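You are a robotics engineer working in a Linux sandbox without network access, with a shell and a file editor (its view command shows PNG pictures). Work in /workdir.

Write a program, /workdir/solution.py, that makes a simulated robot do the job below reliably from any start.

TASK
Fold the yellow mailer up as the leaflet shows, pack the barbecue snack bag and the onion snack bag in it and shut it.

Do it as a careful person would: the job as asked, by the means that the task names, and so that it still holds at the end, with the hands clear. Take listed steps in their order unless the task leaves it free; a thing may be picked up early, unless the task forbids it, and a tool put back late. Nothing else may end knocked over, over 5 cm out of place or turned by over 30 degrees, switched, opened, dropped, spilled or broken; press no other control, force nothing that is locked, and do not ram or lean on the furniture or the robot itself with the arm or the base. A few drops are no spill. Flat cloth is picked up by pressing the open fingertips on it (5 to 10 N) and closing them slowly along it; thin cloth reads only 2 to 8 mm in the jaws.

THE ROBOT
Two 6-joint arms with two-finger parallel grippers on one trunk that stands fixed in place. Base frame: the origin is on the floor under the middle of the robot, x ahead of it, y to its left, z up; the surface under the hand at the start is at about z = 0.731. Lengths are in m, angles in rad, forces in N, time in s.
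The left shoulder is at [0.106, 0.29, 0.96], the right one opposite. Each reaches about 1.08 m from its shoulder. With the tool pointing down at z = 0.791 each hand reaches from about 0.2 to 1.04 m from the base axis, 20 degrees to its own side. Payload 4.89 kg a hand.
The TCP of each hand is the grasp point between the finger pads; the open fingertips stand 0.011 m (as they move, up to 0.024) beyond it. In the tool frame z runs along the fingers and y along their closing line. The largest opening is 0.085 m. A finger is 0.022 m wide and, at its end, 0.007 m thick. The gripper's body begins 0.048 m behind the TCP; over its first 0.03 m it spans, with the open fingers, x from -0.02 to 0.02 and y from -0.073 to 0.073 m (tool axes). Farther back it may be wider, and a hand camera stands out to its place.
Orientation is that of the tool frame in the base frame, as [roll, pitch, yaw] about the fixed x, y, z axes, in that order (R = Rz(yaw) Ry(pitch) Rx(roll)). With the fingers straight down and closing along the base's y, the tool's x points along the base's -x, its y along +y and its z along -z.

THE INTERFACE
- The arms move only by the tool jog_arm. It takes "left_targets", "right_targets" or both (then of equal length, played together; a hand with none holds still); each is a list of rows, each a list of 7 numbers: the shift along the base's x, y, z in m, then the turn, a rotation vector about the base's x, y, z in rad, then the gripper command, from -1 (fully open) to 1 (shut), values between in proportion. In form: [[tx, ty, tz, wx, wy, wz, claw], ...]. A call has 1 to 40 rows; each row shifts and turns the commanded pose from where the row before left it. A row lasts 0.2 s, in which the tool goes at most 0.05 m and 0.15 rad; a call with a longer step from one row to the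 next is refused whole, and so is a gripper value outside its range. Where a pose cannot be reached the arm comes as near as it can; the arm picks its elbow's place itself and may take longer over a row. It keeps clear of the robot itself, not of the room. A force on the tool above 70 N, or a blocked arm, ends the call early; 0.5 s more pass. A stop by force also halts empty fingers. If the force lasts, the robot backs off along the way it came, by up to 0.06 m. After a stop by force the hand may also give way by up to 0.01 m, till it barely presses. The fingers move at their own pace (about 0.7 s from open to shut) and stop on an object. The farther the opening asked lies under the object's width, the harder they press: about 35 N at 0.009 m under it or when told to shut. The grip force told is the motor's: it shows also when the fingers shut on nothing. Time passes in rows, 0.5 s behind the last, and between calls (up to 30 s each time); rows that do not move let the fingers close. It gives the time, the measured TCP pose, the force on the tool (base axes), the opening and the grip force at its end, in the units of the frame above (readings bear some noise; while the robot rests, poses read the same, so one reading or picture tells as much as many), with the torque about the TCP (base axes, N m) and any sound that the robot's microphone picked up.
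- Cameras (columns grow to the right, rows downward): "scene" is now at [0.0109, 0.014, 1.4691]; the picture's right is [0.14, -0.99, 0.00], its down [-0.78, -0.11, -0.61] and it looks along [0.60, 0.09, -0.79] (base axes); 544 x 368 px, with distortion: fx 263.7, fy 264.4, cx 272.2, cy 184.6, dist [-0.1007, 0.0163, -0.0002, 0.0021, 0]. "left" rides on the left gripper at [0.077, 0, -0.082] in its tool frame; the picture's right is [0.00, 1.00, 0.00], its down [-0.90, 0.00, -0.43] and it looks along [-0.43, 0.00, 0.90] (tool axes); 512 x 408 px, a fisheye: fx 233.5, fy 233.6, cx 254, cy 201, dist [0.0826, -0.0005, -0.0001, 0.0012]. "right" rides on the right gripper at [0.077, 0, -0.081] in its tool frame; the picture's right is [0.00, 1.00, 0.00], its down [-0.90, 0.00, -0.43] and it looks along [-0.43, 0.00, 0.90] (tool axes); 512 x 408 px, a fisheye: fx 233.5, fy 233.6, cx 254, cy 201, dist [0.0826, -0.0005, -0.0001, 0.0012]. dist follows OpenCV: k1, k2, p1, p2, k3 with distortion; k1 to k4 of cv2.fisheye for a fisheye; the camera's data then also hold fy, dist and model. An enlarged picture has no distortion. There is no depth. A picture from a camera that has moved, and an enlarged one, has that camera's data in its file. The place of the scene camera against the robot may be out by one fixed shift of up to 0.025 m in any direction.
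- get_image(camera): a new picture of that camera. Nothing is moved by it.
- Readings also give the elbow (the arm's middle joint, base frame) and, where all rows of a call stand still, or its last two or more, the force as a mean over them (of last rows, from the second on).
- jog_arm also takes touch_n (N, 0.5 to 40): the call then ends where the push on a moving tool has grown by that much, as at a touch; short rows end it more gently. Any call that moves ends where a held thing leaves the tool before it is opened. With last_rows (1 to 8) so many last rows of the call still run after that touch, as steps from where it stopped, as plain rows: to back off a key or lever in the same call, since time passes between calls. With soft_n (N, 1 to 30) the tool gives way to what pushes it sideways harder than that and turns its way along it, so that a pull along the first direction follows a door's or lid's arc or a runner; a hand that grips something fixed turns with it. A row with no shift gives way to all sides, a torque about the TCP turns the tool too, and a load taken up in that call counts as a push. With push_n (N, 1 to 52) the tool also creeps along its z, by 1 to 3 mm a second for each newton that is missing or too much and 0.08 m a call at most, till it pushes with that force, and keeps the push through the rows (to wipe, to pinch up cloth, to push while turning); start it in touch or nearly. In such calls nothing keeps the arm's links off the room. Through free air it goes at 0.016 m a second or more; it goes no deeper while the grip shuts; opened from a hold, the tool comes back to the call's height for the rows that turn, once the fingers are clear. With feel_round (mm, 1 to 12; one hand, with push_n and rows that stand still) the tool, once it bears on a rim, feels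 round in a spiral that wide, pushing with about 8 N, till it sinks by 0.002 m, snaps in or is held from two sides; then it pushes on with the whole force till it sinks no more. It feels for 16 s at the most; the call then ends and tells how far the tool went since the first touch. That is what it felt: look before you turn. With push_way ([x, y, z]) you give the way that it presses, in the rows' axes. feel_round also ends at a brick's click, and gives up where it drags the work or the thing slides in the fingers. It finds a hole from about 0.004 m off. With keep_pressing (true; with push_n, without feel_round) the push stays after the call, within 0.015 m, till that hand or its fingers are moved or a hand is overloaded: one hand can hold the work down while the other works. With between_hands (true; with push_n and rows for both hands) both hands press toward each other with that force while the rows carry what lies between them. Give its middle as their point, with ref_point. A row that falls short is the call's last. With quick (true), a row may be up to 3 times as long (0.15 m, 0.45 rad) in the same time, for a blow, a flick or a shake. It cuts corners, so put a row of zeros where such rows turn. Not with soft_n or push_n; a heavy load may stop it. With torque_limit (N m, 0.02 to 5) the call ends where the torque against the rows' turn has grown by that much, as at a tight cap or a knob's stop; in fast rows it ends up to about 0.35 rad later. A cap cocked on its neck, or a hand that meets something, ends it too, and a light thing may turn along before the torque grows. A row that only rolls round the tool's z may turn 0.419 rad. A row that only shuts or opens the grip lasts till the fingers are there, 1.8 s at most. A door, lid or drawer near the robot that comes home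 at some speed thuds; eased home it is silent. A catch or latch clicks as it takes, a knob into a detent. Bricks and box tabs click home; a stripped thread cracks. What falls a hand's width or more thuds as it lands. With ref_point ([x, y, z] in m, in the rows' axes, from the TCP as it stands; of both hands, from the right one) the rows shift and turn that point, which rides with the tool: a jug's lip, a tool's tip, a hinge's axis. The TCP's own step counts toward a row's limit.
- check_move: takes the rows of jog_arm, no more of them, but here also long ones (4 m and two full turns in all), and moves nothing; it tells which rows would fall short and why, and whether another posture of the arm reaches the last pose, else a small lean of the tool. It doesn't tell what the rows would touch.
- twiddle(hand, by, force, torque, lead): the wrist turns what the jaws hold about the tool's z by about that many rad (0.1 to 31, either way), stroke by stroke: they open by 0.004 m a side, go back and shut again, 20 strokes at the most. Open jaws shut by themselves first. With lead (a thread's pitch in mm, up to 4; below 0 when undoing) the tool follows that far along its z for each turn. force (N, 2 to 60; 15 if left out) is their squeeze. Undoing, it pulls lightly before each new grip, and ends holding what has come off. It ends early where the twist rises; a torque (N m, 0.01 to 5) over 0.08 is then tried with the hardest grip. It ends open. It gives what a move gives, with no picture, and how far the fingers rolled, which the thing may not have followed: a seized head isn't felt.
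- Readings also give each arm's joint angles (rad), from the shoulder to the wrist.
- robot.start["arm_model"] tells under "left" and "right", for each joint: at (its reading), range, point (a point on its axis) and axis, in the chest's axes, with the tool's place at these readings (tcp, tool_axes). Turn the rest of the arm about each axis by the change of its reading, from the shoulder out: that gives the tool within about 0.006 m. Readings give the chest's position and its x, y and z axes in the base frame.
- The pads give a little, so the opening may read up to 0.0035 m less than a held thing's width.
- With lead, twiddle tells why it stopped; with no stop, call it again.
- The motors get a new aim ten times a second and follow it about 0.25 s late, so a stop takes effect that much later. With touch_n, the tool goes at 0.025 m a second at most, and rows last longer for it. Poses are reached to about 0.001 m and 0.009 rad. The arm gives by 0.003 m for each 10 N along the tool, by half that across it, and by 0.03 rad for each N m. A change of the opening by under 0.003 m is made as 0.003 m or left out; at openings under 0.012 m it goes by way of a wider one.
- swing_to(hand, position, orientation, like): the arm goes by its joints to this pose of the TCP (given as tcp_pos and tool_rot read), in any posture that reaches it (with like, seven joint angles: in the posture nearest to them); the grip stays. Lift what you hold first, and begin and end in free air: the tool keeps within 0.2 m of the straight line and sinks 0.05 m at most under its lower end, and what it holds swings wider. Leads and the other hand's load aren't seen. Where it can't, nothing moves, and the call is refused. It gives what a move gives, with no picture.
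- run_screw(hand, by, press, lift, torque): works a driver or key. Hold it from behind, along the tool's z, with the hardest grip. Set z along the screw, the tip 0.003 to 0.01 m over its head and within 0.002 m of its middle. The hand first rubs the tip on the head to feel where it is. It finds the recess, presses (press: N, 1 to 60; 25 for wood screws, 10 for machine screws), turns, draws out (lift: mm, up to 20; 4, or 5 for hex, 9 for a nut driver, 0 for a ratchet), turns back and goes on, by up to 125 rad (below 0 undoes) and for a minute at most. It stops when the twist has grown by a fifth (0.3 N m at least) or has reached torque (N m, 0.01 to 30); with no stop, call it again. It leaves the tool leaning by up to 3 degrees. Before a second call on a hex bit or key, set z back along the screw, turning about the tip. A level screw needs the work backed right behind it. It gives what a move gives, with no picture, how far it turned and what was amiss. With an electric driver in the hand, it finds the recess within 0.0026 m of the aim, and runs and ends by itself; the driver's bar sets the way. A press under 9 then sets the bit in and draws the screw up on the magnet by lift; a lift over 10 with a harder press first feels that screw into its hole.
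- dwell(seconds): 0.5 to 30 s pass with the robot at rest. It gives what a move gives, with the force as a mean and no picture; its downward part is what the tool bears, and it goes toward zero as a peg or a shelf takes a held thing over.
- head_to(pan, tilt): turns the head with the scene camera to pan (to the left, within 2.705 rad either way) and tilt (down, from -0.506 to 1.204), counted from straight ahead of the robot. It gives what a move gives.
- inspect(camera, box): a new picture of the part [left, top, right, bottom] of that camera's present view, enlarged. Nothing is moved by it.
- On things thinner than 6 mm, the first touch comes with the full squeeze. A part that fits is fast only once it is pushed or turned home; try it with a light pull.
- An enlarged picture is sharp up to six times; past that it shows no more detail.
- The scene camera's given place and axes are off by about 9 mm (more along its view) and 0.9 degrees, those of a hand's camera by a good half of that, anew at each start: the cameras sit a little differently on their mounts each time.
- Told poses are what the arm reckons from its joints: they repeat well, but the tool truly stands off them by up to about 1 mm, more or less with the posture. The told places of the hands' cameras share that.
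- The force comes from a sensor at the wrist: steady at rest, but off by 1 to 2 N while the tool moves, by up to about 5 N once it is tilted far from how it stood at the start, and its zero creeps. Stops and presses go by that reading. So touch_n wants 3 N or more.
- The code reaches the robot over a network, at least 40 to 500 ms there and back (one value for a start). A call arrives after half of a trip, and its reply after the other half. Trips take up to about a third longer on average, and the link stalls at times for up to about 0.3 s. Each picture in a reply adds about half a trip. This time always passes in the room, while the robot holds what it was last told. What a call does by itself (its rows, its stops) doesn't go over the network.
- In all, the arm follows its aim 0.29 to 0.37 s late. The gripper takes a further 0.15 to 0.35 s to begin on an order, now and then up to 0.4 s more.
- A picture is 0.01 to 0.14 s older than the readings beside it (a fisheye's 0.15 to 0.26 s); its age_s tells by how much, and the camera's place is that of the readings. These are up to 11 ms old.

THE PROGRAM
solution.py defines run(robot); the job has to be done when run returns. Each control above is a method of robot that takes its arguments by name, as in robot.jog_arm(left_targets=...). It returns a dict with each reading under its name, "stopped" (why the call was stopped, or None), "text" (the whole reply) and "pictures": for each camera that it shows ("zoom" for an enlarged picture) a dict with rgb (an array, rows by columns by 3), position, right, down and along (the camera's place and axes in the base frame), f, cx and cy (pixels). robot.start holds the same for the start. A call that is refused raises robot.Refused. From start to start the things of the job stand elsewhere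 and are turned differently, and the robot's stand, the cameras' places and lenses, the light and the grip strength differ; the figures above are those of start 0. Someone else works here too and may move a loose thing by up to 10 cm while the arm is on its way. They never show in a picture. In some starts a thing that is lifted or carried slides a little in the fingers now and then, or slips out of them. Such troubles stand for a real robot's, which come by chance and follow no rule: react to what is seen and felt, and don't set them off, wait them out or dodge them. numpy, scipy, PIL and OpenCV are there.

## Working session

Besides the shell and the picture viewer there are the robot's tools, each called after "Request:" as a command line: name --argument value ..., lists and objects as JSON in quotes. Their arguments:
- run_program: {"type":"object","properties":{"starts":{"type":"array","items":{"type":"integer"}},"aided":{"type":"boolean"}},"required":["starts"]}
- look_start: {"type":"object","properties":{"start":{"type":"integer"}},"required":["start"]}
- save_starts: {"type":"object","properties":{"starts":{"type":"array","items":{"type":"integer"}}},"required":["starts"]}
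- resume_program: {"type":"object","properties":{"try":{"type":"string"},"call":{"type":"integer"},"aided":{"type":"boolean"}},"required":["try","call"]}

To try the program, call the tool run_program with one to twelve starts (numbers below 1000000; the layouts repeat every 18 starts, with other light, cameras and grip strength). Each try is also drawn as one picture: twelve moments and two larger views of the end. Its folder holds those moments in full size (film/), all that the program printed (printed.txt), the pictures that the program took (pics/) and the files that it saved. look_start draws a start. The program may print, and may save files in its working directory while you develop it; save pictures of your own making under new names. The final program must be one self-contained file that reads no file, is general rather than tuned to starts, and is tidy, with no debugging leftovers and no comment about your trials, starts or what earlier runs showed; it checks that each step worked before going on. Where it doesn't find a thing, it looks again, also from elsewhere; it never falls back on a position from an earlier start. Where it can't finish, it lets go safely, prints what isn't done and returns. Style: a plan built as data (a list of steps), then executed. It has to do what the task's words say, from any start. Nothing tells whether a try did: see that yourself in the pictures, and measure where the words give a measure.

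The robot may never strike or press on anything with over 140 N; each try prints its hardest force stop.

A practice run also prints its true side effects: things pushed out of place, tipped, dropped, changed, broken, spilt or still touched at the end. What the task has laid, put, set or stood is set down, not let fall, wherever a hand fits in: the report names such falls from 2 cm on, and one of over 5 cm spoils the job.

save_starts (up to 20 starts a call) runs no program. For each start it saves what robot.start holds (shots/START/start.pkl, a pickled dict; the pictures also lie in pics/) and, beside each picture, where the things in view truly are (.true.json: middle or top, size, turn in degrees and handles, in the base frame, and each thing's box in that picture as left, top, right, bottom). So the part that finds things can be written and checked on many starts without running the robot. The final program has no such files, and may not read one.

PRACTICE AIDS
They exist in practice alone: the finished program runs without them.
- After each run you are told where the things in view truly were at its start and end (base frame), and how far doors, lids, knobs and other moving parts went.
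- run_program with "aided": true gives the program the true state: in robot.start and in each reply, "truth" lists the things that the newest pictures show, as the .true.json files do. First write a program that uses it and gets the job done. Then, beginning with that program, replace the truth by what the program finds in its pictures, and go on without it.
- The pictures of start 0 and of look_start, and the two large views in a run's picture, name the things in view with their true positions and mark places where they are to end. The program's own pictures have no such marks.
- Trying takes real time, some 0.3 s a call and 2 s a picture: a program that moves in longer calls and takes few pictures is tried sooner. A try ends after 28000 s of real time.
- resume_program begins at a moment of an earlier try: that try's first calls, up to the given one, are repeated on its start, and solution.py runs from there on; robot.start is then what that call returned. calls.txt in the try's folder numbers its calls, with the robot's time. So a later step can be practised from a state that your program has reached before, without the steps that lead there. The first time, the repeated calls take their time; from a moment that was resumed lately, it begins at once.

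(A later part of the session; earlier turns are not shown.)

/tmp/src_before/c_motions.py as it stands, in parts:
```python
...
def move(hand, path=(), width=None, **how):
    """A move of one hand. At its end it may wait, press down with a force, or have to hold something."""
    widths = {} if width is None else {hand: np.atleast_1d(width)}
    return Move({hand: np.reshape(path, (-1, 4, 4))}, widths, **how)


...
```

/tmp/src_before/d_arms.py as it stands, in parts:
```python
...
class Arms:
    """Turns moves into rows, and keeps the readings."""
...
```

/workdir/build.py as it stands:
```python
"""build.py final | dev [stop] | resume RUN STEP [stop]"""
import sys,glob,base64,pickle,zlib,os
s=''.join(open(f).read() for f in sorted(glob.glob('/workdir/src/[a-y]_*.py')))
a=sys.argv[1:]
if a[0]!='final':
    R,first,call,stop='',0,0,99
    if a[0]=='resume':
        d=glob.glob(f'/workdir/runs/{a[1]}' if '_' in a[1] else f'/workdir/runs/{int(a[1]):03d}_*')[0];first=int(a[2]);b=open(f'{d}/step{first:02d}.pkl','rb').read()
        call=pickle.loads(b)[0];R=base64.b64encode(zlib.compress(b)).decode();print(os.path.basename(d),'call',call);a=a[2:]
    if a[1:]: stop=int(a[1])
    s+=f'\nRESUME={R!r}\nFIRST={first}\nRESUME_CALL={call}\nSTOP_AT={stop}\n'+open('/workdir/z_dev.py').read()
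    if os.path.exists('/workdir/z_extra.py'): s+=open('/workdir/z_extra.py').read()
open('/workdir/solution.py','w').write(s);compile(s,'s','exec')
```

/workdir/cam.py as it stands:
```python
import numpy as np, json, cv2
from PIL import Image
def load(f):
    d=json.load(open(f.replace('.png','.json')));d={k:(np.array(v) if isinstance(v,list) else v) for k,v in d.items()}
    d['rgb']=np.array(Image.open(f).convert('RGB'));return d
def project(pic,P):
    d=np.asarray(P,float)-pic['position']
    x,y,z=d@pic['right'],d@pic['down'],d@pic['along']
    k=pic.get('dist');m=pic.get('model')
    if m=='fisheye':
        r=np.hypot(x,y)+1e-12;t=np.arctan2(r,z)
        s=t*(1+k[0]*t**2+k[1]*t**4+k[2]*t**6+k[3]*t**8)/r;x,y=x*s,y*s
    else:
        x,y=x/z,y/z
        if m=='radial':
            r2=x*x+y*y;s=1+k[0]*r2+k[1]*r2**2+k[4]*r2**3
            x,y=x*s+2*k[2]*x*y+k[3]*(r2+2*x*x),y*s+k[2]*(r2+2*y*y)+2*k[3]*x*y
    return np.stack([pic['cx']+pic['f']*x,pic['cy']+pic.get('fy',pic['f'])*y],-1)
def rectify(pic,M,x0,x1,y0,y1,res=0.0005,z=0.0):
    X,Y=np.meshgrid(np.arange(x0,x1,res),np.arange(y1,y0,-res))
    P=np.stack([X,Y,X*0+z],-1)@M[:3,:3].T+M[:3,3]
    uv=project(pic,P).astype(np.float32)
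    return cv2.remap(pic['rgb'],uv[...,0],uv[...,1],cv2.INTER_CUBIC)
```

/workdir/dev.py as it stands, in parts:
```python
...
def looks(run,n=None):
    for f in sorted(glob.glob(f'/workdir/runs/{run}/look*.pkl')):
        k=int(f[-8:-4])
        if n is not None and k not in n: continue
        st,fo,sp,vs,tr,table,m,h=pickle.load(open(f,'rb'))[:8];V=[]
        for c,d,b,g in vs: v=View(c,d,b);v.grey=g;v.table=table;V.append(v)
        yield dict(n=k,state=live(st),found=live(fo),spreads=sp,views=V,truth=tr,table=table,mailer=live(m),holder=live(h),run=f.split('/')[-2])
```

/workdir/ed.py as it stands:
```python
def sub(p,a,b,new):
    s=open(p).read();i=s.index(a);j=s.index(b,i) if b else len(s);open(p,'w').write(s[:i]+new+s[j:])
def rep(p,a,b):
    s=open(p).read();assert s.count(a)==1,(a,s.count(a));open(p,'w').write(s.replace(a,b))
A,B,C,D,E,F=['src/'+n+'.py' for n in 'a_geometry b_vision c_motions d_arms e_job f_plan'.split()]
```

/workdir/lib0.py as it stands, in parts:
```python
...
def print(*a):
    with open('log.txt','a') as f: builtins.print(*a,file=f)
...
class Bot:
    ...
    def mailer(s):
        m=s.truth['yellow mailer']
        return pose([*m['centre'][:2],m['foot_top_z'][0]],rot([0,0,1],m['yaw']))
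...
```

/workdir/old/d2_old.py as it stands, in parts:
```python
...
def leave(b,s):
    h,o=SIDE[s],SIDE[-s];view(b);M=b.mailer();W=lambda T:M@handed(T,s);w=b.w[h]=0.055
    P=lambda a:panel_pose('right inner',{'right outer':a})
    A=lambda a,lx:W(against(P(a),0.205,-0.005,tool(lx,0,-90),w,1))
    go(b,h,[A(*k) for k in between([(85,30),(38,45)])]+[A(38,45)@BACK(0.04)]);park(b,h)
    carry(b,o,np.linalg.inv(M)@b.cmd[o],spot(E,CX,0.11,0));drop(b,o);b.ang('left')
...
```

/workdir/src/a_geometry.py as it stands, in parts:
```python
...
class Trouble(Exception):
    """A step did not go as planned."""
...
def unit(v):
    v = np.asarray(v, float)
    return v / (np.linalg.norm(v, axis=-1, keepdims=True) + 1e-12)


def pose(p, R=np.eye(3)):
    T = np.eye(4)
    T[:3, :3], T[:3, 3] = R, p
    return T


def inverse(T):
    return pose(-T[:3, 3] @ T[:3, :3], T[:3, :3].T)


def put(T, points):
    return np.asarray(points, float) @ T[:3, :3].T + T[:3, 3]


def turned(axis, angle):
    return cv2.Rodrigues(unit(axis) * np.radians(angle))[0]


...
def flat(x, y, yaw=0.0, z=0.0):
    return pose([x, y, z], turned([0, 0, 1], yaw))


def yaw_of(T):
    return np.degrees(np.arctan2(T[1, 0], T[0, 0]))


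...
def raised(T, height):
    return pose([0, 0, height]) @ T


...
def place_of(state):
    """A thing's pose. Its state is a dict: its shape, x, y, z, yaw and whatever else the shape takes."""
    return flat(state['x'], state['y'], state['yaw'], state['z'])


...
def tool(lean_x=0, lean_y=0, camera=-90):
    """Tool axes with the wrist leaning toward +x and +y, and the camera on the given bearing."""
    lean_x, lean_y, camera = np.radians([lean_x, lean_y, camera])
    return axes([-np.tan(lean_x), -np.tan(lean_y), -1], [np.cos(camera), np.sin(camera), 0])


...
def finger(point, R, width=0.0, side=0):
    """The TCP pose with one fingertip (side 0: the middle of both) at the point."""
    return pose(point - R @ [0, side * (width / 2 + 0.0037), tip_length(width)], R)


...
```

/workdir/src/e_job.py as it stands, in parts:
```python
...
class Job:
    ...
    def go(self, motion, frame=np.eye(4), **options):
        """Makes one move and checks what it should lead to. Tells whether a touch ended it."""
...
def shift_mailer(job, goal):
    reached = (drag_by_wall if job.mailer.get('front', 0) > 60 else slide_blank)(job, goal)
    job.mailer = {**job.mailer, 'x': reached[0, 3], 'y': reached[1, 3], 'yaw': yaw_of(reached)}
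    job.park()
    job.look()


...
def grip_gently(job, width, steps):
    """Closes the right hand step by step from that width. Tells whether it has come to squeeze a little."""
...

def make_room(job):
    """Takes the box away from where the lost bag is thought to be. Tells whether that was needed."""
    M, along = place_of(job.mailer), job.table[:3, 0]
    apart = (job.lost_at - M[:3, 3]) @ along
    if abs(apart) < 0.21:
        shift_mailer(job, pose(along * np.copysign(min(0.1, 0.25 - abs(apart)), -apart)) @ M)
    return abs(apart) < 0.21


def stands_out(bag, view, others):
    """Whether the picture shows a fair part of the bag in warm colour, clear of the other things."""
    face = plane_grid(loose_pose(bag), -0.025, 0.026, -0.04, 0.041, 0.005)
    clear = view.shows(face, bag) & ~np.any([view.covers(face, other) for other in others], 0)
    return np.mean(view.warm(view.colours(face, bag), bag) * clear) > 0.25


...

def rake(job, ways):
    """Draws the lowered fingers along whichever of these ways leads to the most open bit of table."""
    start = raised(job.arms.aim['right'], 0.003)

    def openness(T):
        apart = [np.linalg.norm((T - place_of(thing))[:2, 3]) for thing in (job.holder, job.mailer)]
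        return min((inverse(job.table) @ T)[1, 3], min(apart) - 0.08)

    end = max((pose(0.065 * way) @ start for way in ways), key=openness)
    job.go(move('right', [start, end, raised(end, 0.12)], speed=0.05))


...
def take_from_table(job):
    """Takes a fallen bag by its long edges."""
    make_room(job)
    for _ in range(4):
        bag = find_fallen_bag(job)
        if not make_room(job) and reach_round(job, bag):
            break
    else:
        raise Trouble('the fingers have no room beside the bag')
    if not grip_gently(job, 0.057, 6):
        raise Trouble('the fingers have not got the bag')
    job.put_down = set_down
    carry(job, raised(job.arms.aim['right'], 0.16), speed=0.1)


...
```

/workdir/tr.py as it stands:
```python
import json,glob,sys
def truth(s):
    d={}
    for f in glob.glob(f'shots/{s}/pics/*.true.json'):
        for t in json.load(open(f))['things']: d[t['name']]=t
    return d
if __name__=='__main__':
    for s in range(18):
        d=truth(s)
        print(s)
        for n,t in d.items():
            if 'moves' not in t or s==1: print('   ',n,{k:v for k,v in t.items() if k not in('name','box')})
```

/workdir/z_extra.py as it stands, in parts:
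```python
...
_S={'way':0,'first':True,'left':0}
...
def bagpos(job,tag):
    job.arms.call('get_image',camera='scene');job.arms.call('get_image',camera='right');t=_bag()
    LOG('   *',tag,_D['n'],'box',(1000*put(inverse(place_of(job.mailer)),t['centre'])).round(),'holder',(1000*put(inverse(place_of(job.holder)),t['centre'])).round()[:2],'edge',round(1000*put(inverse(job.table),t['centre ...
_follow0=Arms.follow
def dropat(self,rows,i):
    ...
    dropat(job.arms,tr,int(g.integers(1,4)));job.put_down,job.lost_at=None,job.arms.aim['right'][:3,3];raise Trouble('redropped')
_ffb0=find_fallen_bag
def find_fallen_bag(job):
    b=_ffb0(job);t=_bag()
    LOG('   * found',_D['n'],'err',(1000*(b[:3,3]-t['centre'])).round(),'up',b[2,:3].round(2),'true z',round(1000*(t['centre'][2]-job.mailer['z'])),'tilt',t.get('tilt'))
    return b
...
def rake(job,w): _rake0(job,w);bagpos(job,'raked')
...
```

```bash
cd /workdir && cp z_extra.py old/x_drops2.py && python3 - <<'EOF'
exec(open('ed.py').read())
X='z_extra.py'
sub(X,"_follow0=Arms.follow","_ffb0=find_fallen_bag",'''def leave(job,T,w):
    job.go(move('right',raised(T,0.16)));job.go(move('right',raised(T,0.07),speed=0.1));job.go(move('right',T,speed=0.025),touch_n=3)
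    job.go(move('right',width=w,wait=0.6));job.go(move('right',raised(job.arms.aim['right'],0.12),speed=0.08));bagpos(job,'left')
    job.put_down,job.lost_at=None,job.arms.aim['right'][:3,3];raise Trouble('redropped')
_lay0=lay_over
def lay_over(job,packed):
    if not _S['first']: return _lay0(job,packed)
    _S['first']=False;H=inverse(job.table)@place_of(job.holder)
    if packed: leave(job,job.table@finger([H[0,3]-0.11,H[1,3],0.055],tool(0,0,-70),0.018),0.045)
    leave(job,job.table@finger([H[0,3]-0.13,H[1,3],0.045],tool(0,-62),0.018),0.04)
_set0=set_down
def set_down(job,packed):
    if not _S['left']: return _set0(job,packed)
    _S['left']-=1;H=place_of(job.holder)
    sx=np.sign(put(inverse(H),place_of(job.mailer)[:3,3])[0]);s=job.pockets['barbecue']
    x,y,b=[(0.075,0.02*s,0),(0.062,0.03*s,90),(0.052,0.033*s,0)][2-_S['left']]
    T=min((H@finger([sx*x,y,0.03],tool(0,0,c),0.048) for c in(b,b+180)),key=lambda T:T[:3,0]@job.table[:3,1])
    leave(job,T,0.08)
''')
rep(X,"NRE=5","NRE=3")
EOF
python3 build.py resume 085_start215 9 11
```

```text
085_start215 call 236
```

Request:
resume_program --try "085_start215" --call 236 --aided true

```text
start 215: the program ran to its end; ended at 1208 s after 459 calls; force stops 0; side effects: barbecue snack bag was let fall 4 cm into its place; picture: runs/087_start215/film.png
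truly, at the start (base frame, m): yellow mailer middle [0.522, 0.227, 0.741], turned -92.0 degrees; barbecue snack bag middle [0.494, -0.138, 0.807], turned -59.0 degrees; yellow mailer inside top [0.526, 0.227, 0.742], turned -92.0 degrees; onion snack bag middle [0.551, -0.105, 0.807], turned -59.0 degrees; wooden bag holder middle [0.522, -0.122, 0.764], turned -59.0 degrees; yellow mailer left back ear middle [0.616, 0.333, 0.741], turned to 0.0 degrees (shut 90.0, open 0.0); yellow mailer left lid wing middle [0.709, 0.326, 0.741], turned to 0.0 degrees (shut 90.0, open 0.0); yellow mailer left outer wall middle [0.526, 0.349, 0.741], turned to -0.0 degrees (shut 90.0, open 0.0); yellow mailer left wall top middle [0.527, 0.388, 0.741], turned to 0.0 degrees (shut 90.0, open 0.0); yellow mailer left inner wall middle [0.529, 0.425, 0.741], turned to 0.0 degrees (shut 90.0, open 0.0); yellow mailer right inner wall middle [0.515, 0.029, 0.741], turned to 0.0 degrees (shut 90.0, open 0.0); yellow mailer back wall middle [0.614, 0.224, 0.741], turned to -0.0 degrees (shut 90.0, open 0.0); yellow mailer lid middle [0.705, 0.221, 0.741], turned to -0.0 degrees (shut 90.0, open 0.0); bag spout middle [0.722, -0.312, 0.773], turned -86.0 degrees; yellow mailer right wall top middle [0.517, 0.067, 0.741], turned to 0.0 degrees (shut 90.0, open 0.0); yellow mailer right back ear middle [0.609, 0.116, 0.741], turned to 0.0 degrees (shut 90.0, open 0.0)
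truly, at the end (base frame, m): yellow mailer middle [0.512, 0.296, 0.741], turned -108.0 degrees; barbecue snack bag middle [0.458, -0.067, 0.753], turned 123.0 degrees; yellow mailer inside top [0.515, 0.294, 0.742], turned -108.0 degrees; onion snack bag middle [0.551, -0.105, 0.807], turned -59.0 degrees; wooden bag holder middle [0.522, -0.122, 0.764], turned -59.0 degrees; yellow mailer left wall top middle [0.538, 0.375, 0.813], turned to 89.4 degrees (shut 90.0, open 0.0); yellow mailer left lid wing middle [0.599, 0.377, 0.868], turned to -0.0 degrees (shut 90.0, open 0.0); yellow mailer left front ear middle [0.508, 0.385, 0.776], turned to 89.5 degrees (shut 90.0, open 0.0); yellow mailer right lid wing middle [0.533, 0.178, 0.868], turned to -0.0 degrees (shut 90.0, open 0.0); yellow mailer left outer wall middle [0.539, 0.377, 0.777], turned to 89.6 degrees (shut 90.0, open 0.0); yellow mailer left inner wall middle [0.537, 0.372, 0.778], turned to 90.0 degrees (shut 90.0, open 0.0); yellow mailer tuck flap middle [0.566, 0.277, 0.955], turned to 0.9 degrees (shut 90.0, open 0.0); yellow mailer left back ear middle [0.568, 0.365, 0.775], turned to 89.5 degrees (shut 90.0, open 0.0); yellow mailer front wall middle [0.458, 0.314, 0.777], turned to 89.2 degrees (shut 90.0, open 0.0); yellow mailer lid middle [0.566, 0.278, 0.868], turned to -0.0 degrees (shut 90.0, open 0.0); yellow mailer right wall top middle [0.485, 0.216, 0.813], turned to 88.5 degrees (shut 90.0, open 0.0)
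truly, parts that move: yellow mailer left back ear turns from 90 (shut) to 0 (open) degrees: 0 at the start, 0 to 89.5 on the way, 89.5 at the end; yellow mailer left lid wing turns from 90 (shut) to 0 (open) degrees: 0 at the start, 0 to 0 on the way, -0 at the end; yellow mailer left outer wall turns from 90 (shut) to 0 (open) degrees: -0 at the start, -0 to 89.6 on the way, 89.6 at the end; yellow mailer left wall top turns from 90 (shut) to 0 (open) degrees: 0 at the start, 0 to 89.4 on the way, 89.4 at the end; yellow mailer left inner wall turns from 90 (shut) to 0 (open) degrees: 0 at the start, 0 to 90 on the way, 90 at the end; yellow mailer right inner wall turns from 90 (shut) to 0 (open) degrees: 0 at the start, 0 to 90.9 on the way, 90.9 at the end; yellow mailer back wall turns from 90 (shut) to 0 (open) degrees: -0 at the start, -0 to 89.5 on the way, 89.5 at the end; yellow mailer lid turns from 90 (shut) to 0 (open) degrees: -0 at the start, -0 to 0.4 on the way, -0 at the end
pack the barbecue snack bag: redropped
pack the barbecue snack bag: the mailer has moved
pack the barbecue snack bag: redropped
pack the barbecue snack bag: redropped
pack the barbecue snack bag: the fingers have no room beside the bag
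pack the barbecue snack bag: the fingers have no room beside the bag
pack the barbecue snack bag: the fingers have no room beside the bag
pack the barbecue snack bag: the fingers have no room beside the bag
pack the barbecue snack bag: the fingers have no room beside the bag
Not done: pack the barbecue snack bag; pack the onion snack bag; fold the right wing in; fold the tuck flap over; fold the left wing in; shut the lid
```

```bash
cd /workdir && grep -e '^   \*' -e TROUBLE -e 'jump.*wood' -e BAGS -e Error $(ls -d runs/* | tail -1)/log.txt | grep -v redropped | cut -c1-125 | head -50
```

```text
   * left 262 box [217.  74.  32.] holder [122. -49.] edge 132 tilt 90
   * found 281 err [-3. -0. 25.] up [ 0.15  0.99 -0.  ] true z 32 tilt 90
   * raked 286 box [217.  74.  32.] holder [122. -49.] edge 132 tilt 90
   * found 294 err [9. 1. 5.] up [0.02 1.   0.03] true z 32 tilt 90
   * raked 299 box [181.  58.  13.] holder [157. -68.] edge 133 tilt 90
   * found 307 err [ 4.  2. -6.] up [-0.12  0.06  0.99] true z 13 tilt 90
TROUBLE 309 the mailer has moved ['pack', 'take_from_table', 'make_room', 'shift_mailer', 'drag_by_wall', 'act']
   * found 328 err [ 4.  1. -6.] up [-0.11  0.06  0.99] true z 13 tilt 90
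   * left 342 box [338.  49.  13.] holder [105.  20.] edge 78 tilt 90
   * found 361 err [ 1. -1. -4.] up [-0.13  0.05  0.99] true z 13 tilt 90
   * left 375 box [361.  65.  13.] holder [78. 27.] edge 84 tilt 90
   * found 394 err [ 4.  1. -8.] up [0.06 0.   1.  ] true z 13 tilt 90
   * raked 399 box [361.  65.  13.] holder [81. 25.] edge 84 tilt 90
   * found 407 err [ 5.  1. -9.] up [0.05 0.   1.  ] true z 13 tilt 90
   * raked 412 box [361.  65.  13.] holder [81. 25.] edge 84 tilt 90
   * found 420 err [ 4.  1. -8.] up [0.05 0.01 1.  ] true z 13 tilt 90
   * raked 425 box [361.  65.  13.] holder [81. 25.] edge 84 tilt 90
   * found 433 err [ 4.  1. -8.] up [0.05 0.01 1.  ] true z 13 tilt 90
   * raked 438 box [361.  65.  13.] holder [81. 25.] edge 84 tilt 90
TROUBLE 438 the fingers have no room beside the bag ['pack', 'take_from_table']
   * found 457 err [ 4.  1. -9.] up [0.06 0.01 1.  ] true z 13 tilt 90
   * raked 462 box [361.  65.  13.] holder [81. 25.] edge 84 tilt 90
   * found 470 err [ 4.  1. -8.] up [0.07 0.01 1.  ] true z 13 tilt 90
   * raked 475 box [361.  65.  13.] holder [81. 25.] edge 84 tilt 90
   * found 483 err [ 4.  1. -7.] up [0.01 0.02 1.  ] true z 13 tilt 90
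   * raked 488 box [361.  65.  13.] holder [81. 25.] edge 84 tilt 90
   * found 496 err [ 4.  1. -7.] up [0.04 0.01 1.  ] true z 13 tilt 90
   * raked 501 box [361.  65.  13.] holder [81. 25.] edge 84 tilt 90
TROUBLE 501 the fingers have no room beside the bag ['pack', 'take_from_table']
   * found 520 err [ 4.  1. -8.] up [0.05 0.01 1.  ] true z 13 tilt 90
   * raked 525 box [361.  65.  13.] holder [81. 26.] edge 84 tilt 90
   * found 533 err [ 4.  1. -8.] up [0.06 0.01 1.  ] true z 13 tilt 90
   * raked 538 box [361.  65.  13.] holder [81. 26.] edge 84 tilt 90
   * found 546 err [ 4.  1. -8.] up [0.06 0.01 1.  ] true z 13 tilt 90
   * raked 551 box [361.  65.  13.] holder [81. 26.] edge 84 tilt 90
   * found 559 err [ 4.  1. -8.] up [0.06 0.01 1.  ] true z 13 tilt 90
   * raked 564 box [361.  65.  13.] holder [81. 26.] edge 84 tilt 90
TROUBLE 564 the fingers have no room beside the bag ['pack', 'take_from_table']
   * found 583 err [ 4.  1. -8.] up [0.06 0.01 1.  ] true z 13 tilt 90
   * raked 588 box [361.  65.  13.] holder [81. 26.] edge 84 tilt 90
   * found 596 err [ 4.  1. -8.] up [0.06 0.   1.  ] true z 13 tilt 90
   * raked 601 box [361.  65.  13.] holder [81. 26.] edge 84 tilt 90
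   * found 609 err [ 4.  1. -8.] up [0.06 0.02 1.  ] true z 13 tilt 90
   * raked 614 box [361.  65.  13.] holder [81. 26.] edge 84 tilt 90
   * found 622 err [ 4.  1. -8.] up [0.06 0.01 1.  ] true z 13 tilt 90
   * raked 627 box [361.  65.  13.] holder [81. 26.] edge 84 tilt 90
TROUBLE 627 the fingers have no room beside the bag ['pack', 'take_from_table']
   * found 646 err [ 4.  1. -8.] up [0.05 0.01 1.  ] true z 13 tilt 90
   * raked 651 box [361.  65.  13.] holder [81. 25.] edge 84 tilt 90
   * found 659 err [ 4.  1. -8.] up [0.05 0.01 1.  ] true z 13 tilt 90
```

```bash
cd /workdir && python3 - <<'EOF'
exec(open('ed.py').read())
sub(E,"def make_room(job):","def stands_out(",'''def make_room(job, gap):
    """Takes the box away from where the lost bag is thought to be. Tells whether that was needed."""
    M, along = place_of(job.mailer), job.table[:3, 0]
    apart = (job.lost_at - M[:3, 3]) @ along
    if abs(apart) < gap:
        shift_mailer(job, pose(along * np.copysign(min(0.1, gap + 0.04 - abs(apart)), -apart)) @ M)
    return abs(apart) < gap


''')
sub(E,"def rake(job, ways):","    if not grip_gently(job, 0.057, 6):",'''def rake(job, bag):
    """Draws a loose bag toward an open bit of table under the fingertips, so that it comes to lie flat there."""
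    def openness(way):
        apart = [np.linalg.norm(middle + way - place_of(thing)[:3, 3]) for thing in (job.holder, job.mailer)]
        return min(put(inverse(job.table), middle + way)[1], min(apart) - 0.08)

    middle, standing = np.array([*bag[:2, 3], job.mailer['z'] + 0.012]), abs(bag[2, 2]) < 0.4
    across = 0.065 * unit(bag[:3, 2] * [1, 1, 0] if standing else [1, 0, 0])
    way = max((turned([0, 0, 1], turn) @ across for turn in range(0, 360, 180 if standing else 20)), key=openness)
    lean = 14 * unit(middle - place_of(job.holder)[:3, 3]) @ job.table[:3, :2]
    low = finger(middle, job.table[:3, :3] @ tool(*lean))
    job.go(move('right', [raised(low, 0.2), raised(low, 0.11)], 0))
    job.go(move('right', low, speed=0.015, press=5), touch_n=3)
    end = pose(way) @ job.arms.aim['right']
    job.go(move('right', [end, raised(end, 0.12)], speed=0.05))


def reach_round(job, bag):
    """Lowers the open fingers beside a flat bag's long edges. Tells whether they got there."""
    level = flat(*bag[:2, 3], yaw_of(bag), job.mailer['z'])
    grip = min((level @ finger([0, 0, 0.003], tool(0, 0, bearing), 0.048) for bearing in (-90, 90)),
               key=lambda T: T[:3, 0] @ place_of(job.mailer)[:3, 1])
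    job.go(move('right', [raised(grip, 0.24), raised(grip, 0.12)], 0.08))
    return not job.go(move('right', grip, speed=0.025), touch_n=4)


def take_from_table(job):
    """Takes a fallen bag by its long edges. One that stands, leans or lies by the holder is raked clear first."""
    make_room(job, 0.21)
    for _ in range(6):
        bag = find_fallen_bag(job)
        free = abs(bag[2, 2]) > 0.9 and np.linalg.norm((bag - place_of(job.holder))[:2, 3]) > 0.12
        if make_room(job, 0.21 if free else 0.28):
            continue
        if free and reach_round(job, bag):
            break
        rake(job, bag)
    else:
        raise Trouble('the fingers have no room beside the bag')
''')
EOF
python3 build.py resume 085_start215 9 11
```

```text
085_start215 call 236
```

Request:
resume_program --try "085_start215" --call 236 --aided true

```text
start 215: the program ran to its end; ended at 1564 s after 651 calls; force stops 0; side effects: none; picture: runs/088_start215/film.png
truly, at the start (base frame, m): yellow mailer middle [0.522, 0.227, 0.741], turned -92.0 degrees; barbecue snack bag middle [0.494, -0.138, 0.807], turned -59.0 degrees; yellow mailer inside top [0.526, 0.227, 0.742], turned -92.0 degrees; onion snack bag middle [0.551, -0.105, 0.807], turned -59.0 degrees; wooden bag holder middle [0.522, -0.122, 0.764], turned -59.0 degrees; yellow mailer left back ear middle [0.616, 0.333, 0.741], turned to 0.0 degrees (shut 90.0, open 0.0); yellow mailer left lid wing middle [0.709, 0.326, 0.741], turned to 0.0 degrees (shut 90.0, open 0.0); yellow mailer left outer wall middle [0.526, 0.349, 0.741], turned to -0.0 degrees (shut 90.0, open 0.0); yellow mailer left wall top middle [0.527, 0.388, 0.741], turned to 0.0 degrees (shut 90.0, open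 0.0); yellow mailer left inner wall middle [0.529, 0.425, 0.741], turned to 0.0 degrees (shut 90.0, open 0.0); yellow mailer right inner wall middle [0.515, 0.029, 0.741], turned to 0.0 degrees (shut 90.0, open 0.0); yellow mailer back wall middle [0.614, 0.224, 0.741], turned to -0.0 degrees (shut 90.0, open 0.0); yellow mailer lid middle [0.705, 0.221, 0.741], turned to -0.0 degrees (shut 90.0, open 0.0); bag spout middle [0.722, -0.312, 0.773], turned -86.0 degrees; yellow mailer right wall top middle [0.517, 0.067, 0.741], turned to 0.0 degrees (shut 90.0, open 0.0); yellow mailer right back ear middle [0.609, 0.116, 0.741], turned to 0.0 degrees (shut 90.0, open 0.0)
truly, at the end (base frame, m): yellow mailer middle [0.49, 0.299, 0.741], turned -110.0 degrees; barbecue snack bag middle [0.494, 0.306, 0.755], turned 70.0 degrees; yellow mailer inside top [0.494, 0.298, 0.742], turned -110.0 degrees; onion snack bag middle [0.488, 0.292, 0.78], turned 69.0 degrees; wooden bag holder middle [0.523, -0.123, 0.764], turned -59.0 degrees; yellow mailer left lid wing middle [0.58, 0.378, 0.868], turned to -0.0 degrees (shut 90.0, open 0.0); yellow mailer left wall top middle [0.519, 0.378, 0.813], turned to 89.5 degrees (shut 90.0, open 0.0); yellow mailer left front ear middle [0.49, 0.388, 0.776], turned to 89.5 degrees (shut 90.0, open 0.0); yellow mailer left outer wall middle [0.52, 0.38, 0.777], turned to 89.6 degrees (shut 90.0, open 0.0); yellow mailer right lid wing middle [0.508, 0.181, 0.868], turned to -0.0 degrees (shut 90.0, open 0.0); yellow mailer left inner wall middle [0.518, 0.375, 0.778], turned to 90.0 degrees (shut 90.0, open 0.0); yellow mailer tuck flap middle [0.544, 0.279, 0.955], turned to 0.9 degrees (shut 90.0, open 0.0); yellow mailer left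 back ear middle [0.549, 0.367, 0.775], turned to 89.5 degrees (shut 90.0, open 0.0); yellow mailer front wall middle [0.437, 0.318, 0.777], turned to 89.2 degrees (shut 90.0, open 0.0); yellow mailer lid middle [0.544, 0.279, 0.868], turned to -0.0 degrees (shut 90.0, open 0.0); yellow mailer right wall top middle [0.462, 0.22, 0.813], turned to 88.5 degrees (shut 90.0, open 0.0)
truly, parts that move: yellow mailer left back ear turns from 90 (shut) to 0 (open) degrees: 0 at the start, 0 to 89.5 on the way, 89.5 at the end; yellow mailer left lid wing turns from 90 (shut) to 0 (open) degrees: 0 at the start, 0 to 0 on the way, -0 at the end; yellow mailer left outer wall turns from 90 (shut) to 0 (open) degrees: -0 at the start, -0 to 89.6 on the way, 89.6 at the end; yellow mailer left wall top turns from 90 (shut) to 0 (open) degrees: 0 at the start, 0 to 89.5 on the way, 89.5 at the end; yellow mailer left inner wall turns from 90 (shut) to 0 (open) degrees: 0 at the start, 0 to 90 on the way, 90 at the end; yellow mailer right inner wall turns from 90 (shut) to 0 (open) degrees: 0 at the start, 0 to 90.9 on the way, 90.9 at the end; yellow mailer back wall turns from 90 (shut) to 0 (open) degrees: -0 at the start, -0 to 89.5 on the way, 89.5 at the end; yellow mailer lid turns from 90 (shut) to 0 (open) degrees: -0 at the start, -0.3 to 0.4 on the way, -0 at the end
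pack the barbecue snack bag: redropped
pack the barbecue snack bag: redropped
pack the barbecue snack bag: redropped
pack the barbecue snack bag: redropped
pack the onion snack bag: redropped
pack the onion snack bag: redropped
pack the onion snack bag: redropped
pack the onion snack bag: redropped
```

```bash
cd /workdir && grep -e '^   \*' -e TROUBLE -e 'jump.*wood' -e BAGS -e Error -e 'press r' $(ls -d runs/* | tail -1)/log.txt | grep -v redropped | cut -c1-110 | head -60
```

```text
   * left 262 box [218.  74.  32.] holder [122. -49.] edge 132 tilt 90
   * found 281 err [-3.  1.  4.] up [-0.    1.   -0.05] true z 32 tilt 90
   * found 298 err [-0.  0. 13.] up [0.09 1.   0.01] true z 32 tilt 90
  press right 1.4 -> 4.0 of 5.7 dz -1.5
   * raked 304 box [263.  97.  13.] holder [157. -67.] edge 132 tilt 90
   * found 312 err [ 4.  1. -6.] up [-0.1   0.08  0.99] true z 13 tilt 90
   * left 335 box [332.  94.  13.] holder [94. 12.] edge 91 tilt 90
   * found 354 err [ 2. -1. -2.] up [-0.13 -0.02  0.99] true z 13 tilt 90
  press right 0.3 -> 3.1 of 5.2 dz -3.4
   * raked 361 box [321.  90.  13.] holder [104.   5.] edge 92 tilt 90
   * found 369 err [ 2. -0. -4.] up [-0.09  0.06  0.99] true z 13 tilt 90
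  press right 0.1 -> 3.9 of 5.5 dz -4.4
   * raked 377 box [313.  89.  13.] holder [111.   0.] edge 93 tilt 90
   * found 385 err [ 3. -0. -5.] up [-0.09  0.08  0.99] true z 13 tilt 90
  press right 0.1 -> 3.2 of 5.4 dz -4.4
   * raked 393 box [307.  87.  13.] holder [115.  -4.] edge 95 tilt 90
   * found 401 err [ 2.  0. -3.] up [-0.12  0.07  0.99] true z 13 tilt 90
  press right 0.1 -> 3.4 of 5.2 dz -4.2
   * raked 409 box [288.  89.  13.] holder [127. -20.] edge 104 tilt 90
   * found 417 err [ 1.  0. -4.] up [-0.1   0.08  0.99] true z 13 tilt 90
   * left 431 box [347.  87.  13.] holder [91. 27.] edge 78 tilt 90
   * found 450 err [ 5.  1. -9.] up [ 0.05 -0.01  1.  ] true z 13 tilt 90
  press right 0.0 -> 3.4 of 5.3 dz -4.3
   * raked 458 box [323.  75.  13.] holder [116.  16.] edge 77 tilt 90
   * found 466 err [ 4.  1. -9.] up [0.08 0.   1.  ] true z 13 tilt 90
  press right -0.4 -> 3.2 of 5.0 dz -3.2
   * raked 473 box [290.  73.  13.] holder [137.  -9.] edge 89 tilt 90
   * found 481 err [ 3.  2. -8.] up [0.09 0.01 1.  ] true z 13 tilt 90
   * left 495 box [347.  85.  15.] holder [92. 29.] edge 76 tilt 99
   * found 514 err [ 3. -1. -2.] up [-0.12 -0.14  0.98] true z 15 tilt 99
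  press right 0.1 -> 3.9 of 5.1 dz -5.9
   * raked 523 box [337.  82.  13.] holder [100.  23.] edge 78 tilt 90
   * found 531 err [ 2.  0. -4.] up [-0.09  0.05  0.99] true z 13 tilt 90
  press right 0.0 -> 4.1 of 5.4 dz -4.2
   * raked 539 box [326.  79.  13.] holder [109.  16.] edge 80 tilt 90
   * found 547 err [ 1.  0. -4.] up [-0.08  0.07  0.99] true z 13 tilt 90
  press right 2.9 -> 2.9 of 4.9 dz 0.0
   * raked 552 box [324.  79.  13.] holder [111.  15.] edge 80 tilt 90
   * found 560 err [ 1. -0. -3.] up [-0.09  0.06  0.99] true z 13 tilt 90
  press right -0.2 -> 3.6 of 5.2 dz -4.6
   * raked 568 box [304.  79.  13.] holder [123.  -1.] edge 89 tilt 90
   * found 576 err [ 2.  0. -3.] up [-0.08  0.08  0.99] true z 13 tilt 90
   * left 616 box [282. 130.  49.] holder [ 98. -51.] edge 145 tilt 0
   * found 635 err [  1.   1. -18.] up [ 0.09  0.99 -0.05] true z 49 tilt 0
  press right 0.3 -> 3.5 of 4.8 dz -4.7
   * raked 643 box [245.  92.  13.] holder [151. -57.] edge 126 tilt 90
   * found 651 err [ 2.  1. -3.] up [-0.11  0.11  0.99] true z 13 tilt 90
   * left 665 box [338.  76.  13.] holder [105.  26.] edge 73 tilt 90
   * found 684 err [ 2. -1. -2.] up [-0.1   0.05  0.99] true z 13 tilt 90
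  press right -0.2 -> 3.1 of 5.4 dz -4.2
   * raked 692 box [321.  77.  13.] holder [115.  12.] edge 81 tilt 90
   * found 700 err [ 2.  0. -3.] up [-0.1   0.06  0.99] true z 13 tilt 90
  press right -0.1 -> 3.9 of 5.1 dz -3.9
   * raked 708 box [301.  77.  13.] holder [128.  -4.] edge 89 tilt 90
   * found 716 err [ 1. -0. -2.] up [-0.13  0.09  0.99] true z 13 tilt 90
   * left 730 box [363.  90.  13.] holder [79. 36.] edge 76 tilt 90
   * found 749 err [ 4.  2. -8.] up [0.04 0.02 1.  ] true z 13 tilt 90
  press right -0.2 -> 4.1 of 5.5 dz -4.4
   * raked 757 box [338.  78.  13.] holder [107.  24.] edge 75 tilt 90
   * found 765 err [ 4.  2. -9.] up [0.05 0.02 1.  ] true z 13 tilt 90
```

```bash
cd /workdir && python3 - <<'EOF'
exec(open('ed.py').read())
rep(E,"speed=0.015, press=5), touch_n=3)","speed=0.015, press=9), touch_n=3)")
EOF
python3 build.py resume 085_start211 9 11
```

```text
085_start211 call 229
```

Request:
resume_program --try "085_start211" --call 229 --aided true

```text
start 211: the program ran to its end; ended at 1572 s after 605 calls; force stops 1, the hardest at 98 N; side effects: none; picture: runs/089_start211/film.png
truly, at the start (base frame, m): yellow mailer middle [0.649, 0.031, 0.731], turned -105.0 degrees; barbecue snack bag middle [0.675, -0.269, 0.797], turned 85.0 degrees; yellow mailer inside top [0.653, 0.03, 0.732], turned -105.0 degrees; onion snack bag middle [0.609, -0.263, 0.797], turned 85.0 degrees; yellow mailer left front ear middle [0.589, 0.158, 0.731], turned to -0.0 degrees (shut 90.0, open 0.0); wooden bag holder middle [0.642, -0.266, 0.754], turned 85.0 degrees; yellow mailer front wall middle [0.561, 0.054, 0.731], turned to 0.0 degrees (shut 90.0, open 0.0); yellow mailer left outer wall middle [0.68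, 0.149, 0.731], turned to -0.0 degrees (shut 90.0, open 0.0); yellow mailer left wall top middle [0.689, 0.186, 0.731], turned to 0.0 degrees (shut 90.0, open 0.0); yellow mailer right inner wall middle [0.599, -0.161, 0.731], turned to 0.0 degrees (shut 90.0, open 0.0); bag spout middle [0.771, -0.448, 0.763], turned -96.0 degrees; yellow mailer left inner wall middle [0.699, 0.222, 0.731], turned to 0.0 degrees (shut 90.0, open 0.0); yellow mailer right wall top middle [0.609, -0.124, 0.731], turned to 0.0 degrees (shut 90.0, open 0.0); yellow mailer right front ear middle [0.535, -0.051, 0.731], turned to -0.0 degrees (shut 90.0, open 0.0); yellow mailer left back ear middle [0.764, 0.113, 0.731], turned to 0.0 degrees (shut 90.0, open 0.0); yellow mailer right outer wall middle [0.619, -0.087, 0.731], turned to -0.0 degrees (shut 90.0, open 0.0)
truly, at the end (base frame, m): yellow mailer middle [0.618, 0.163, 0.731], turned -111.0 degrees; barbecue snack bag middle [0.621, 0.17, 0.745], turned 69.0 degrees; yellow mailer inside top [0.622, 0.162, 0.732], turned -111.0 degrees; onion snack bag middle [0.615, 0.155, 0.771], turned -111.0 degrees; yellow mailer left lid wing middle [0.708, 0.241, 0.859], turned to -0.2 degrees (shut 90.0, open 0.0); wooden bag holder middle [0.642, -0.269, 0.754], turned 84.0 degrees; yellow mailer left wall top middle [0.648, 0.242, 0.803], turned to 89.2 degrees (shut 90.0, open 0.0); yellow mailer right lid wing middle [0.634, 0.045, 0.859], turned to -0.1 degrees (shut 90.0, open 0.0); yellow mailer left front ear middle [0.618, 0.253, 0.766], turned to 89.5 degrees (shut 90.0, open 0.0); yellow mailer left outer wall middle [0.649, 0.244, 0.768], turned to 89.6 degrees (shut 90.0, open 0.0); yellow mailer left inner wall middle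 [0.647, 0.239, 0.768], turned to 90.3 degrees (shut 90.0, open 0.0); yellow mailer tuck flap middle [0.671, 0.143, 0.946], turned to 0.5 degrees (shut 90.0, open 0.0); yellow mailer left back ear middle [0.677, 0.231, 0.766], turned to 89.5 degrees (shut 90.0, open 0.0); yellow mailer lid middle [0.671, 0.143, 0.858], turned to -0.1 degrees (shut 90.0, open 0.0); yellow mailer right wall top middle [0.588, 0.085, 0.803], turned to 88.6 degrees (shut 90.0, open 0.0); yellow mailer front wall middle [0.565, 0.183, 0.767], turned to 89.6 degrees (shut 90.0, open 0.0)
truly, parts that move: yellow mailer left front ear turns from 90 (shut) to 0 (open) degrees: -0 at the start, -27.7 to 149.1 on the way, 89.5 at the end; yellow mailer front wall turns from 90 (shut) to 0 (open) degrees: 0 at the start, 0 to 149.6 on the way, 89.6 at the end; yellow mailer left outer wall turns from 90 (shut) to 0 (open) degrees: -0 at the start, -0 to 90.3 on the way, 89.6 at the end; yellow mailer left wall top turns from 90 (shut) to 0 (open) degrees: 0 at the start, 0 to 104 on the way, 89.2 at the end; yellow mailer right inner wall turns from 90 (shut) to 0 (open) degrees: 0 at the start, 0 to 97.8 on the way, 90.8 at the end; yellow mailer left inner wall turns from 90 (shut) to 0 (open) degrees: 0 at the start, 0 to 99.7 on the way, 90.3 at the end; yellow mailer right wall top turns from 90 (shut) to 0 (open) degrees: 0 at the start, 0 to 103.9 on the way, 88.6 at the end; yellow mailer right front ear turns from 90 (shut) to 0 (open) degrees: -0 at the start, -27.7 to 146.3 on the way, 89.5 at the end
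pack the barbecue snack bag: the mailer does not come to its place
pack the barbecue snack bag: redropped
pack the barbecue snack bag: the fingers find nothing to press on
pack the barbecue snack bag: redropped
pack the barbecue snack bag: redropped
pack the barbecue snack bag: redropped
pack the onion snack bag: redropped
pack the onion snack bag: redropped
pack the onion snack bag: redropped
pack the onion snack bag: an arm fell short of its way (stopped in row 7 (right hand): the force on the tool passed its limit at 98 N (the readings are from after the stop); the commanded pose is now the measured one)
pack the onion snack bag: redropped
```

```bash
cd /workdir && grep -e '^   \* [lr]' -e TROUBLE -e 'jump.*wood' -e BAGS -e Error $(ls -d runs/* | tail -1)/log.txt | grep -v redropped | cut -c1-110 | head -40
```

```text
TROUBLE 292 the mailer does not come to its place ['bring']
   * left 328 box [265. 132.  31.] holder [132.   6.] edge 175 tilt 90
TROUBLE 353 the fingers find nothing to press on ['pack', 'take_from_table', 'rake', 'rake', 'go', '_press', '
   * raked 381 box [267. 139.  12.] holder [131.   1.] edge 179 tilt 90
   * left 405 box [293. 166.  12.] holder [ 99. -18.] edge 199 tilt 90
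   * raked 433 box [261. 163.  12.] holder [130. -26.] edge 204 tilt 90
   * left 458 box [304. 191.  12.] holder [ 81. -40.] edge 221 tilt 90
   * raked 486 box [260. 201.  12.] holder [121. -60.] edge 241 tilt 90
   * left 510 box [294. 190.  15.] holder [ 91. -40.] edge 222 tilt 102
   * raked 538 box [264. 199.  12.] holder [118. -57.] edge 238 tilt 90
   * left 588 box [292. 151.  48.] holder [105.  -4.] edge 185 tilt 1
   * raked 616 box [250. 123.  12.] holder [153.  13.] edge 168 tilt 90
   * left 641 box [290. 174.  12.] holder [101. -25.] edge 207 tilt 90
   * raked 669 box [246. 184.  12.] holder [141. -48.] edge 228 tilt 90
   * left 692 box [314. 180.  12.] holder [ 77. -25.] edge 207 tilt 90
TROUBLE 718 an arm fell short of its way (stopped in row 7 (right hand): the force on the tool passed its limi
   * raked 746 box [230. 203.  12.] holder [152. -68.] edge 250 tilt 90
   * left 770 box [292. 184.  12.] holder [ 97. -33.] edge 216 tilt 90
   * raked 798 box [264. 192.  12.] holder [122. -48.] edge 231 tilt 90
BAGS ('bar', array([-8.,  0., 14.]), 0, 90) ('oni', array([ 9.,  0., 40.]), 0, 90)
```

```bash
cd /workdir && L=$(ls -d runs/* | tail -1)/log.txt; grep -B6 -A1 'TROUBLE 718' $L | cut -c1-200; grep -B4 'TROUBLE 353' $L | cut -c1-140; sed -n '1,/TROUBLE 292/p' $L | grep -e look -e jump| cut -c1-110 | head -12; python3 -c "
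exec(open('dev.py').read())
for L in looks('089*',range(229,300)):
    G=inverse(L['table'])@place_of(L['found']);print(L['n'],G[:2,3].round(4),round(yaw_of(G),1),end='; ')
"
```

```text
  look 711 t=1353 loose_  68/94 81/122 moved 18.0 z=1 roll=-8 pitch=5
   * found 711 err [ 3.  0. -4.] up [0.14 0.09 0.99] true z 12 tilt 90
  press right 1.2 -> 7.6 of 10.3 dz -8.3
     jump 718 onion  [0.025 0.031 0.001] to [0.699, -0.163, 0.741] -94.0 90 ['pack', 'take_from_table', 'rake', 'rake']
  pinch 718 right 0.0072 2.0
     > 718 F [1.1, 5.2] w 0.036 0.0072 stopped in row 7 (right hand): the force on the tool passed its limit at 98 N (the readings are from after the stop); the commanded pose is now the me
TROUBLE 718 an arm fell short of its way (stopped in row 7 (right hand): the force on the tool passed its limit at 98 N (the readings are from after the stop); the commanded pose is now the measured o
## step 10 pack the onion snack bag call 720 t=1376
   * found 347 err [-6.  2. 13.] up [ 0.08  1.   -0.03] true z 31 tilt 90
     jump 350 barbec [-0.005 -0.029 -0.008] to [0.643, -0.162, 0.754] 80.0 91 ['rake', 'rake', 'go', '_press']
     jump 351 barbec [-0.001 -0.012 -0.011] to [0.642, -0.174, 0.743] 81.0 90 ['rake', 'rake', 'go', '_press']
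  press right 0.4 -> 1.1 of 9.2 dz -10.0
TROUBLE 353 the fingers find nothing to press on ['pack', 'take_from_table', 'rake', 'rake', 'go', '_press', 'press']
  look 231 t=492 mailer  242/243 moved 1.2 err 1.2 -0.5 0.6 yaw -0.0 back=90
     jump 233 yellow [-0.002  0.     0.012] to [0.587, 0.166, 0.743] -114.0 11 ['bring', 'shift_mailer', 'drag
     jump 234 yellow [ 0.034 -0.006  0.   ] to [0.621, 0.16, 0.743] -113.0 11 ['perform', 'bring', 'shift_mail
     jump 235 yellow [-0.009  0.004 -0.012] to [0.612, 0.164, 0.731] -113.0 0 ['perform', 'bring', 'shift_mail
  look 238 t=505 mailer  282/303 moved 13.1 err 0.7 -1.5 0.6 yaw -0.4 back=90
  look 240 t=511 mailer  225/228 moved 1.4 err 0.7 -0.7 0.6 yaw -0.7 back=90
     jump 242 yellow [-0.002  0.     0.012] to [0.61, 0.164, 0.743] -114.0 11 ['bring', 'shift_mailer', 'drag_
     jump 244 yellow [-0.007  0.003 -0.012] to [0.614, 0.164, 0.731] -112.0 0 ['perform', 'bring', 'shift_mail
  look 247 t=524 mailer  290/308 moved 8.9 err 0.8 -1.3 0.6 yaw -0.3 back=90
  look 249 t=530 mailer  228/229 moved 0.8 err 0.9 -0.9 0.6 yaw -0.5 back=90
     jump 251 yellow [0.    0.    0.012] to [0.614, 0.164, 0.743] -112.0 11 ['bring', 'shift_mailer', 'drag_by
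     jump 253 yellow [-0.007  0.004 -0.013] to [0.615, 0.164, 0.731] -112.0 0 ['perform', 'bring', 'shift_mail
231 [-0.1288  0.0845] -17.7; 238 [-0.1284  0.1073] -17.1; 240 [-0.1291  0.1072] -17.4; 247 [-0.1288  0.1093] -16.0; 249 [-0.1292  0.1094] -16.2; 256 [-0.1285  0.1103] -15.8; 258 [-0.129   0.1101] -16.1; 265 [-0.129   0.1103] -16.2; 267 [-0.1297  0.1098] -16.5; 274 [-0.1297  0.1094] -16.1; 276 [-0.13    0.1094] -16.3; 283 [-0.1289  0.1078] -16.2; 285 [-0.1293  0.1077] -16.3; 292 [-0.129   0.1089] -16.7; 295 [-0.1295  0.1087] -16.9; 
```

```bash
cd /workdir && ls && wc -l src/* && cat build.py && cat ed.py
```

```text
build.py
calib.pkl
cam.py
chk.py
close.py
d1.py
d2.py
d3.py
dev.py
dry.py
dry.sh
dry2.py
ed.py
g5.py
inbox.py
kin.py
l1.py
last.sh
lg.sh
lib0.py
mk.sh
model.py
mont.py
mp.py
old
p1.py
p2.py
paths.py
peek.py
pics
runs
shots
solution.py
src
start0
sum.sh
sweeps.pkl
t1.py
t10.py
t11.py
t12.py
t13.py
t14.py
t15.py
t16.py
t2.py
t3.py
t4.py
t5.py
t6.py
t7.py
t8.py
t9.py
tables.pkl
top.py
tr.py
truepose.pkl
v1.py
v2.py
v3.py
z_dev.py
z_extra.py
  360 src/a_geometry.py
  291 src/b_vision.py
  237 src/c_motions.py
  116 src/d_arms.py
  640 src/e_job.py
   97 src/f_plan.py
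 1741 total
"""build.py final | dev [stop] | resume RUN STEP [stop]"""
import sys,glob,base64,pickle,zlib,os
s=''.join(open(f).read() for f in sorted(glob.glob('/workdir/src/[a-y]_*.py')))
a=sys.argv[1:]
if a[0]!='final':
    R,first,call,stop='',0,0,99
    if a[0]=='resume':
        d=glob.glob(f'/workdir/runs/{a[1]}' if '_' in a[1] else f'/workdir/runs/{int(a[1]):03d}_*')[0];first=int(a[2]);b=open(f'{d}/step{first:02d}.pkl','rb').read()
        call=pickle.loads(b)[0];R=base64.b64encode(zlib.compress(b)).decode();print(os.path.basename(d),'call',call);a=a[2:]
    if a[1:]: stop=int(a[1])
    s+=f'\nRESUME={R!r}\nFIRST={first}\nRESUME_CALL={call}\nSTOP_AT={stop}\n'+open('/workdir/z_dev.py').read()
    if os.path.exists('/workdir/z_extra.py'): s+=open('/workdir/z_extra.py').read()
open('/workdir/solution.py','w').write(s);compile(s,'s','exec')
def sub(p,a,b,new):
    s=open(p).read();i=s.index(a);j=s.index(b,i) if b else len(s);open(p,'w').write(s[:i]+new+s[j:])
def rep(p,a,b):
    s=open(p).read();assert s.count(a)==1,(a,s.count(a));open(p,'w').write(s.replace(a,b))
A,B,C,D,E,F=['src/'+n+'.py' for n in 'a_geometry b_vision c_motions d_arms e_job f_plan'.split()]
```

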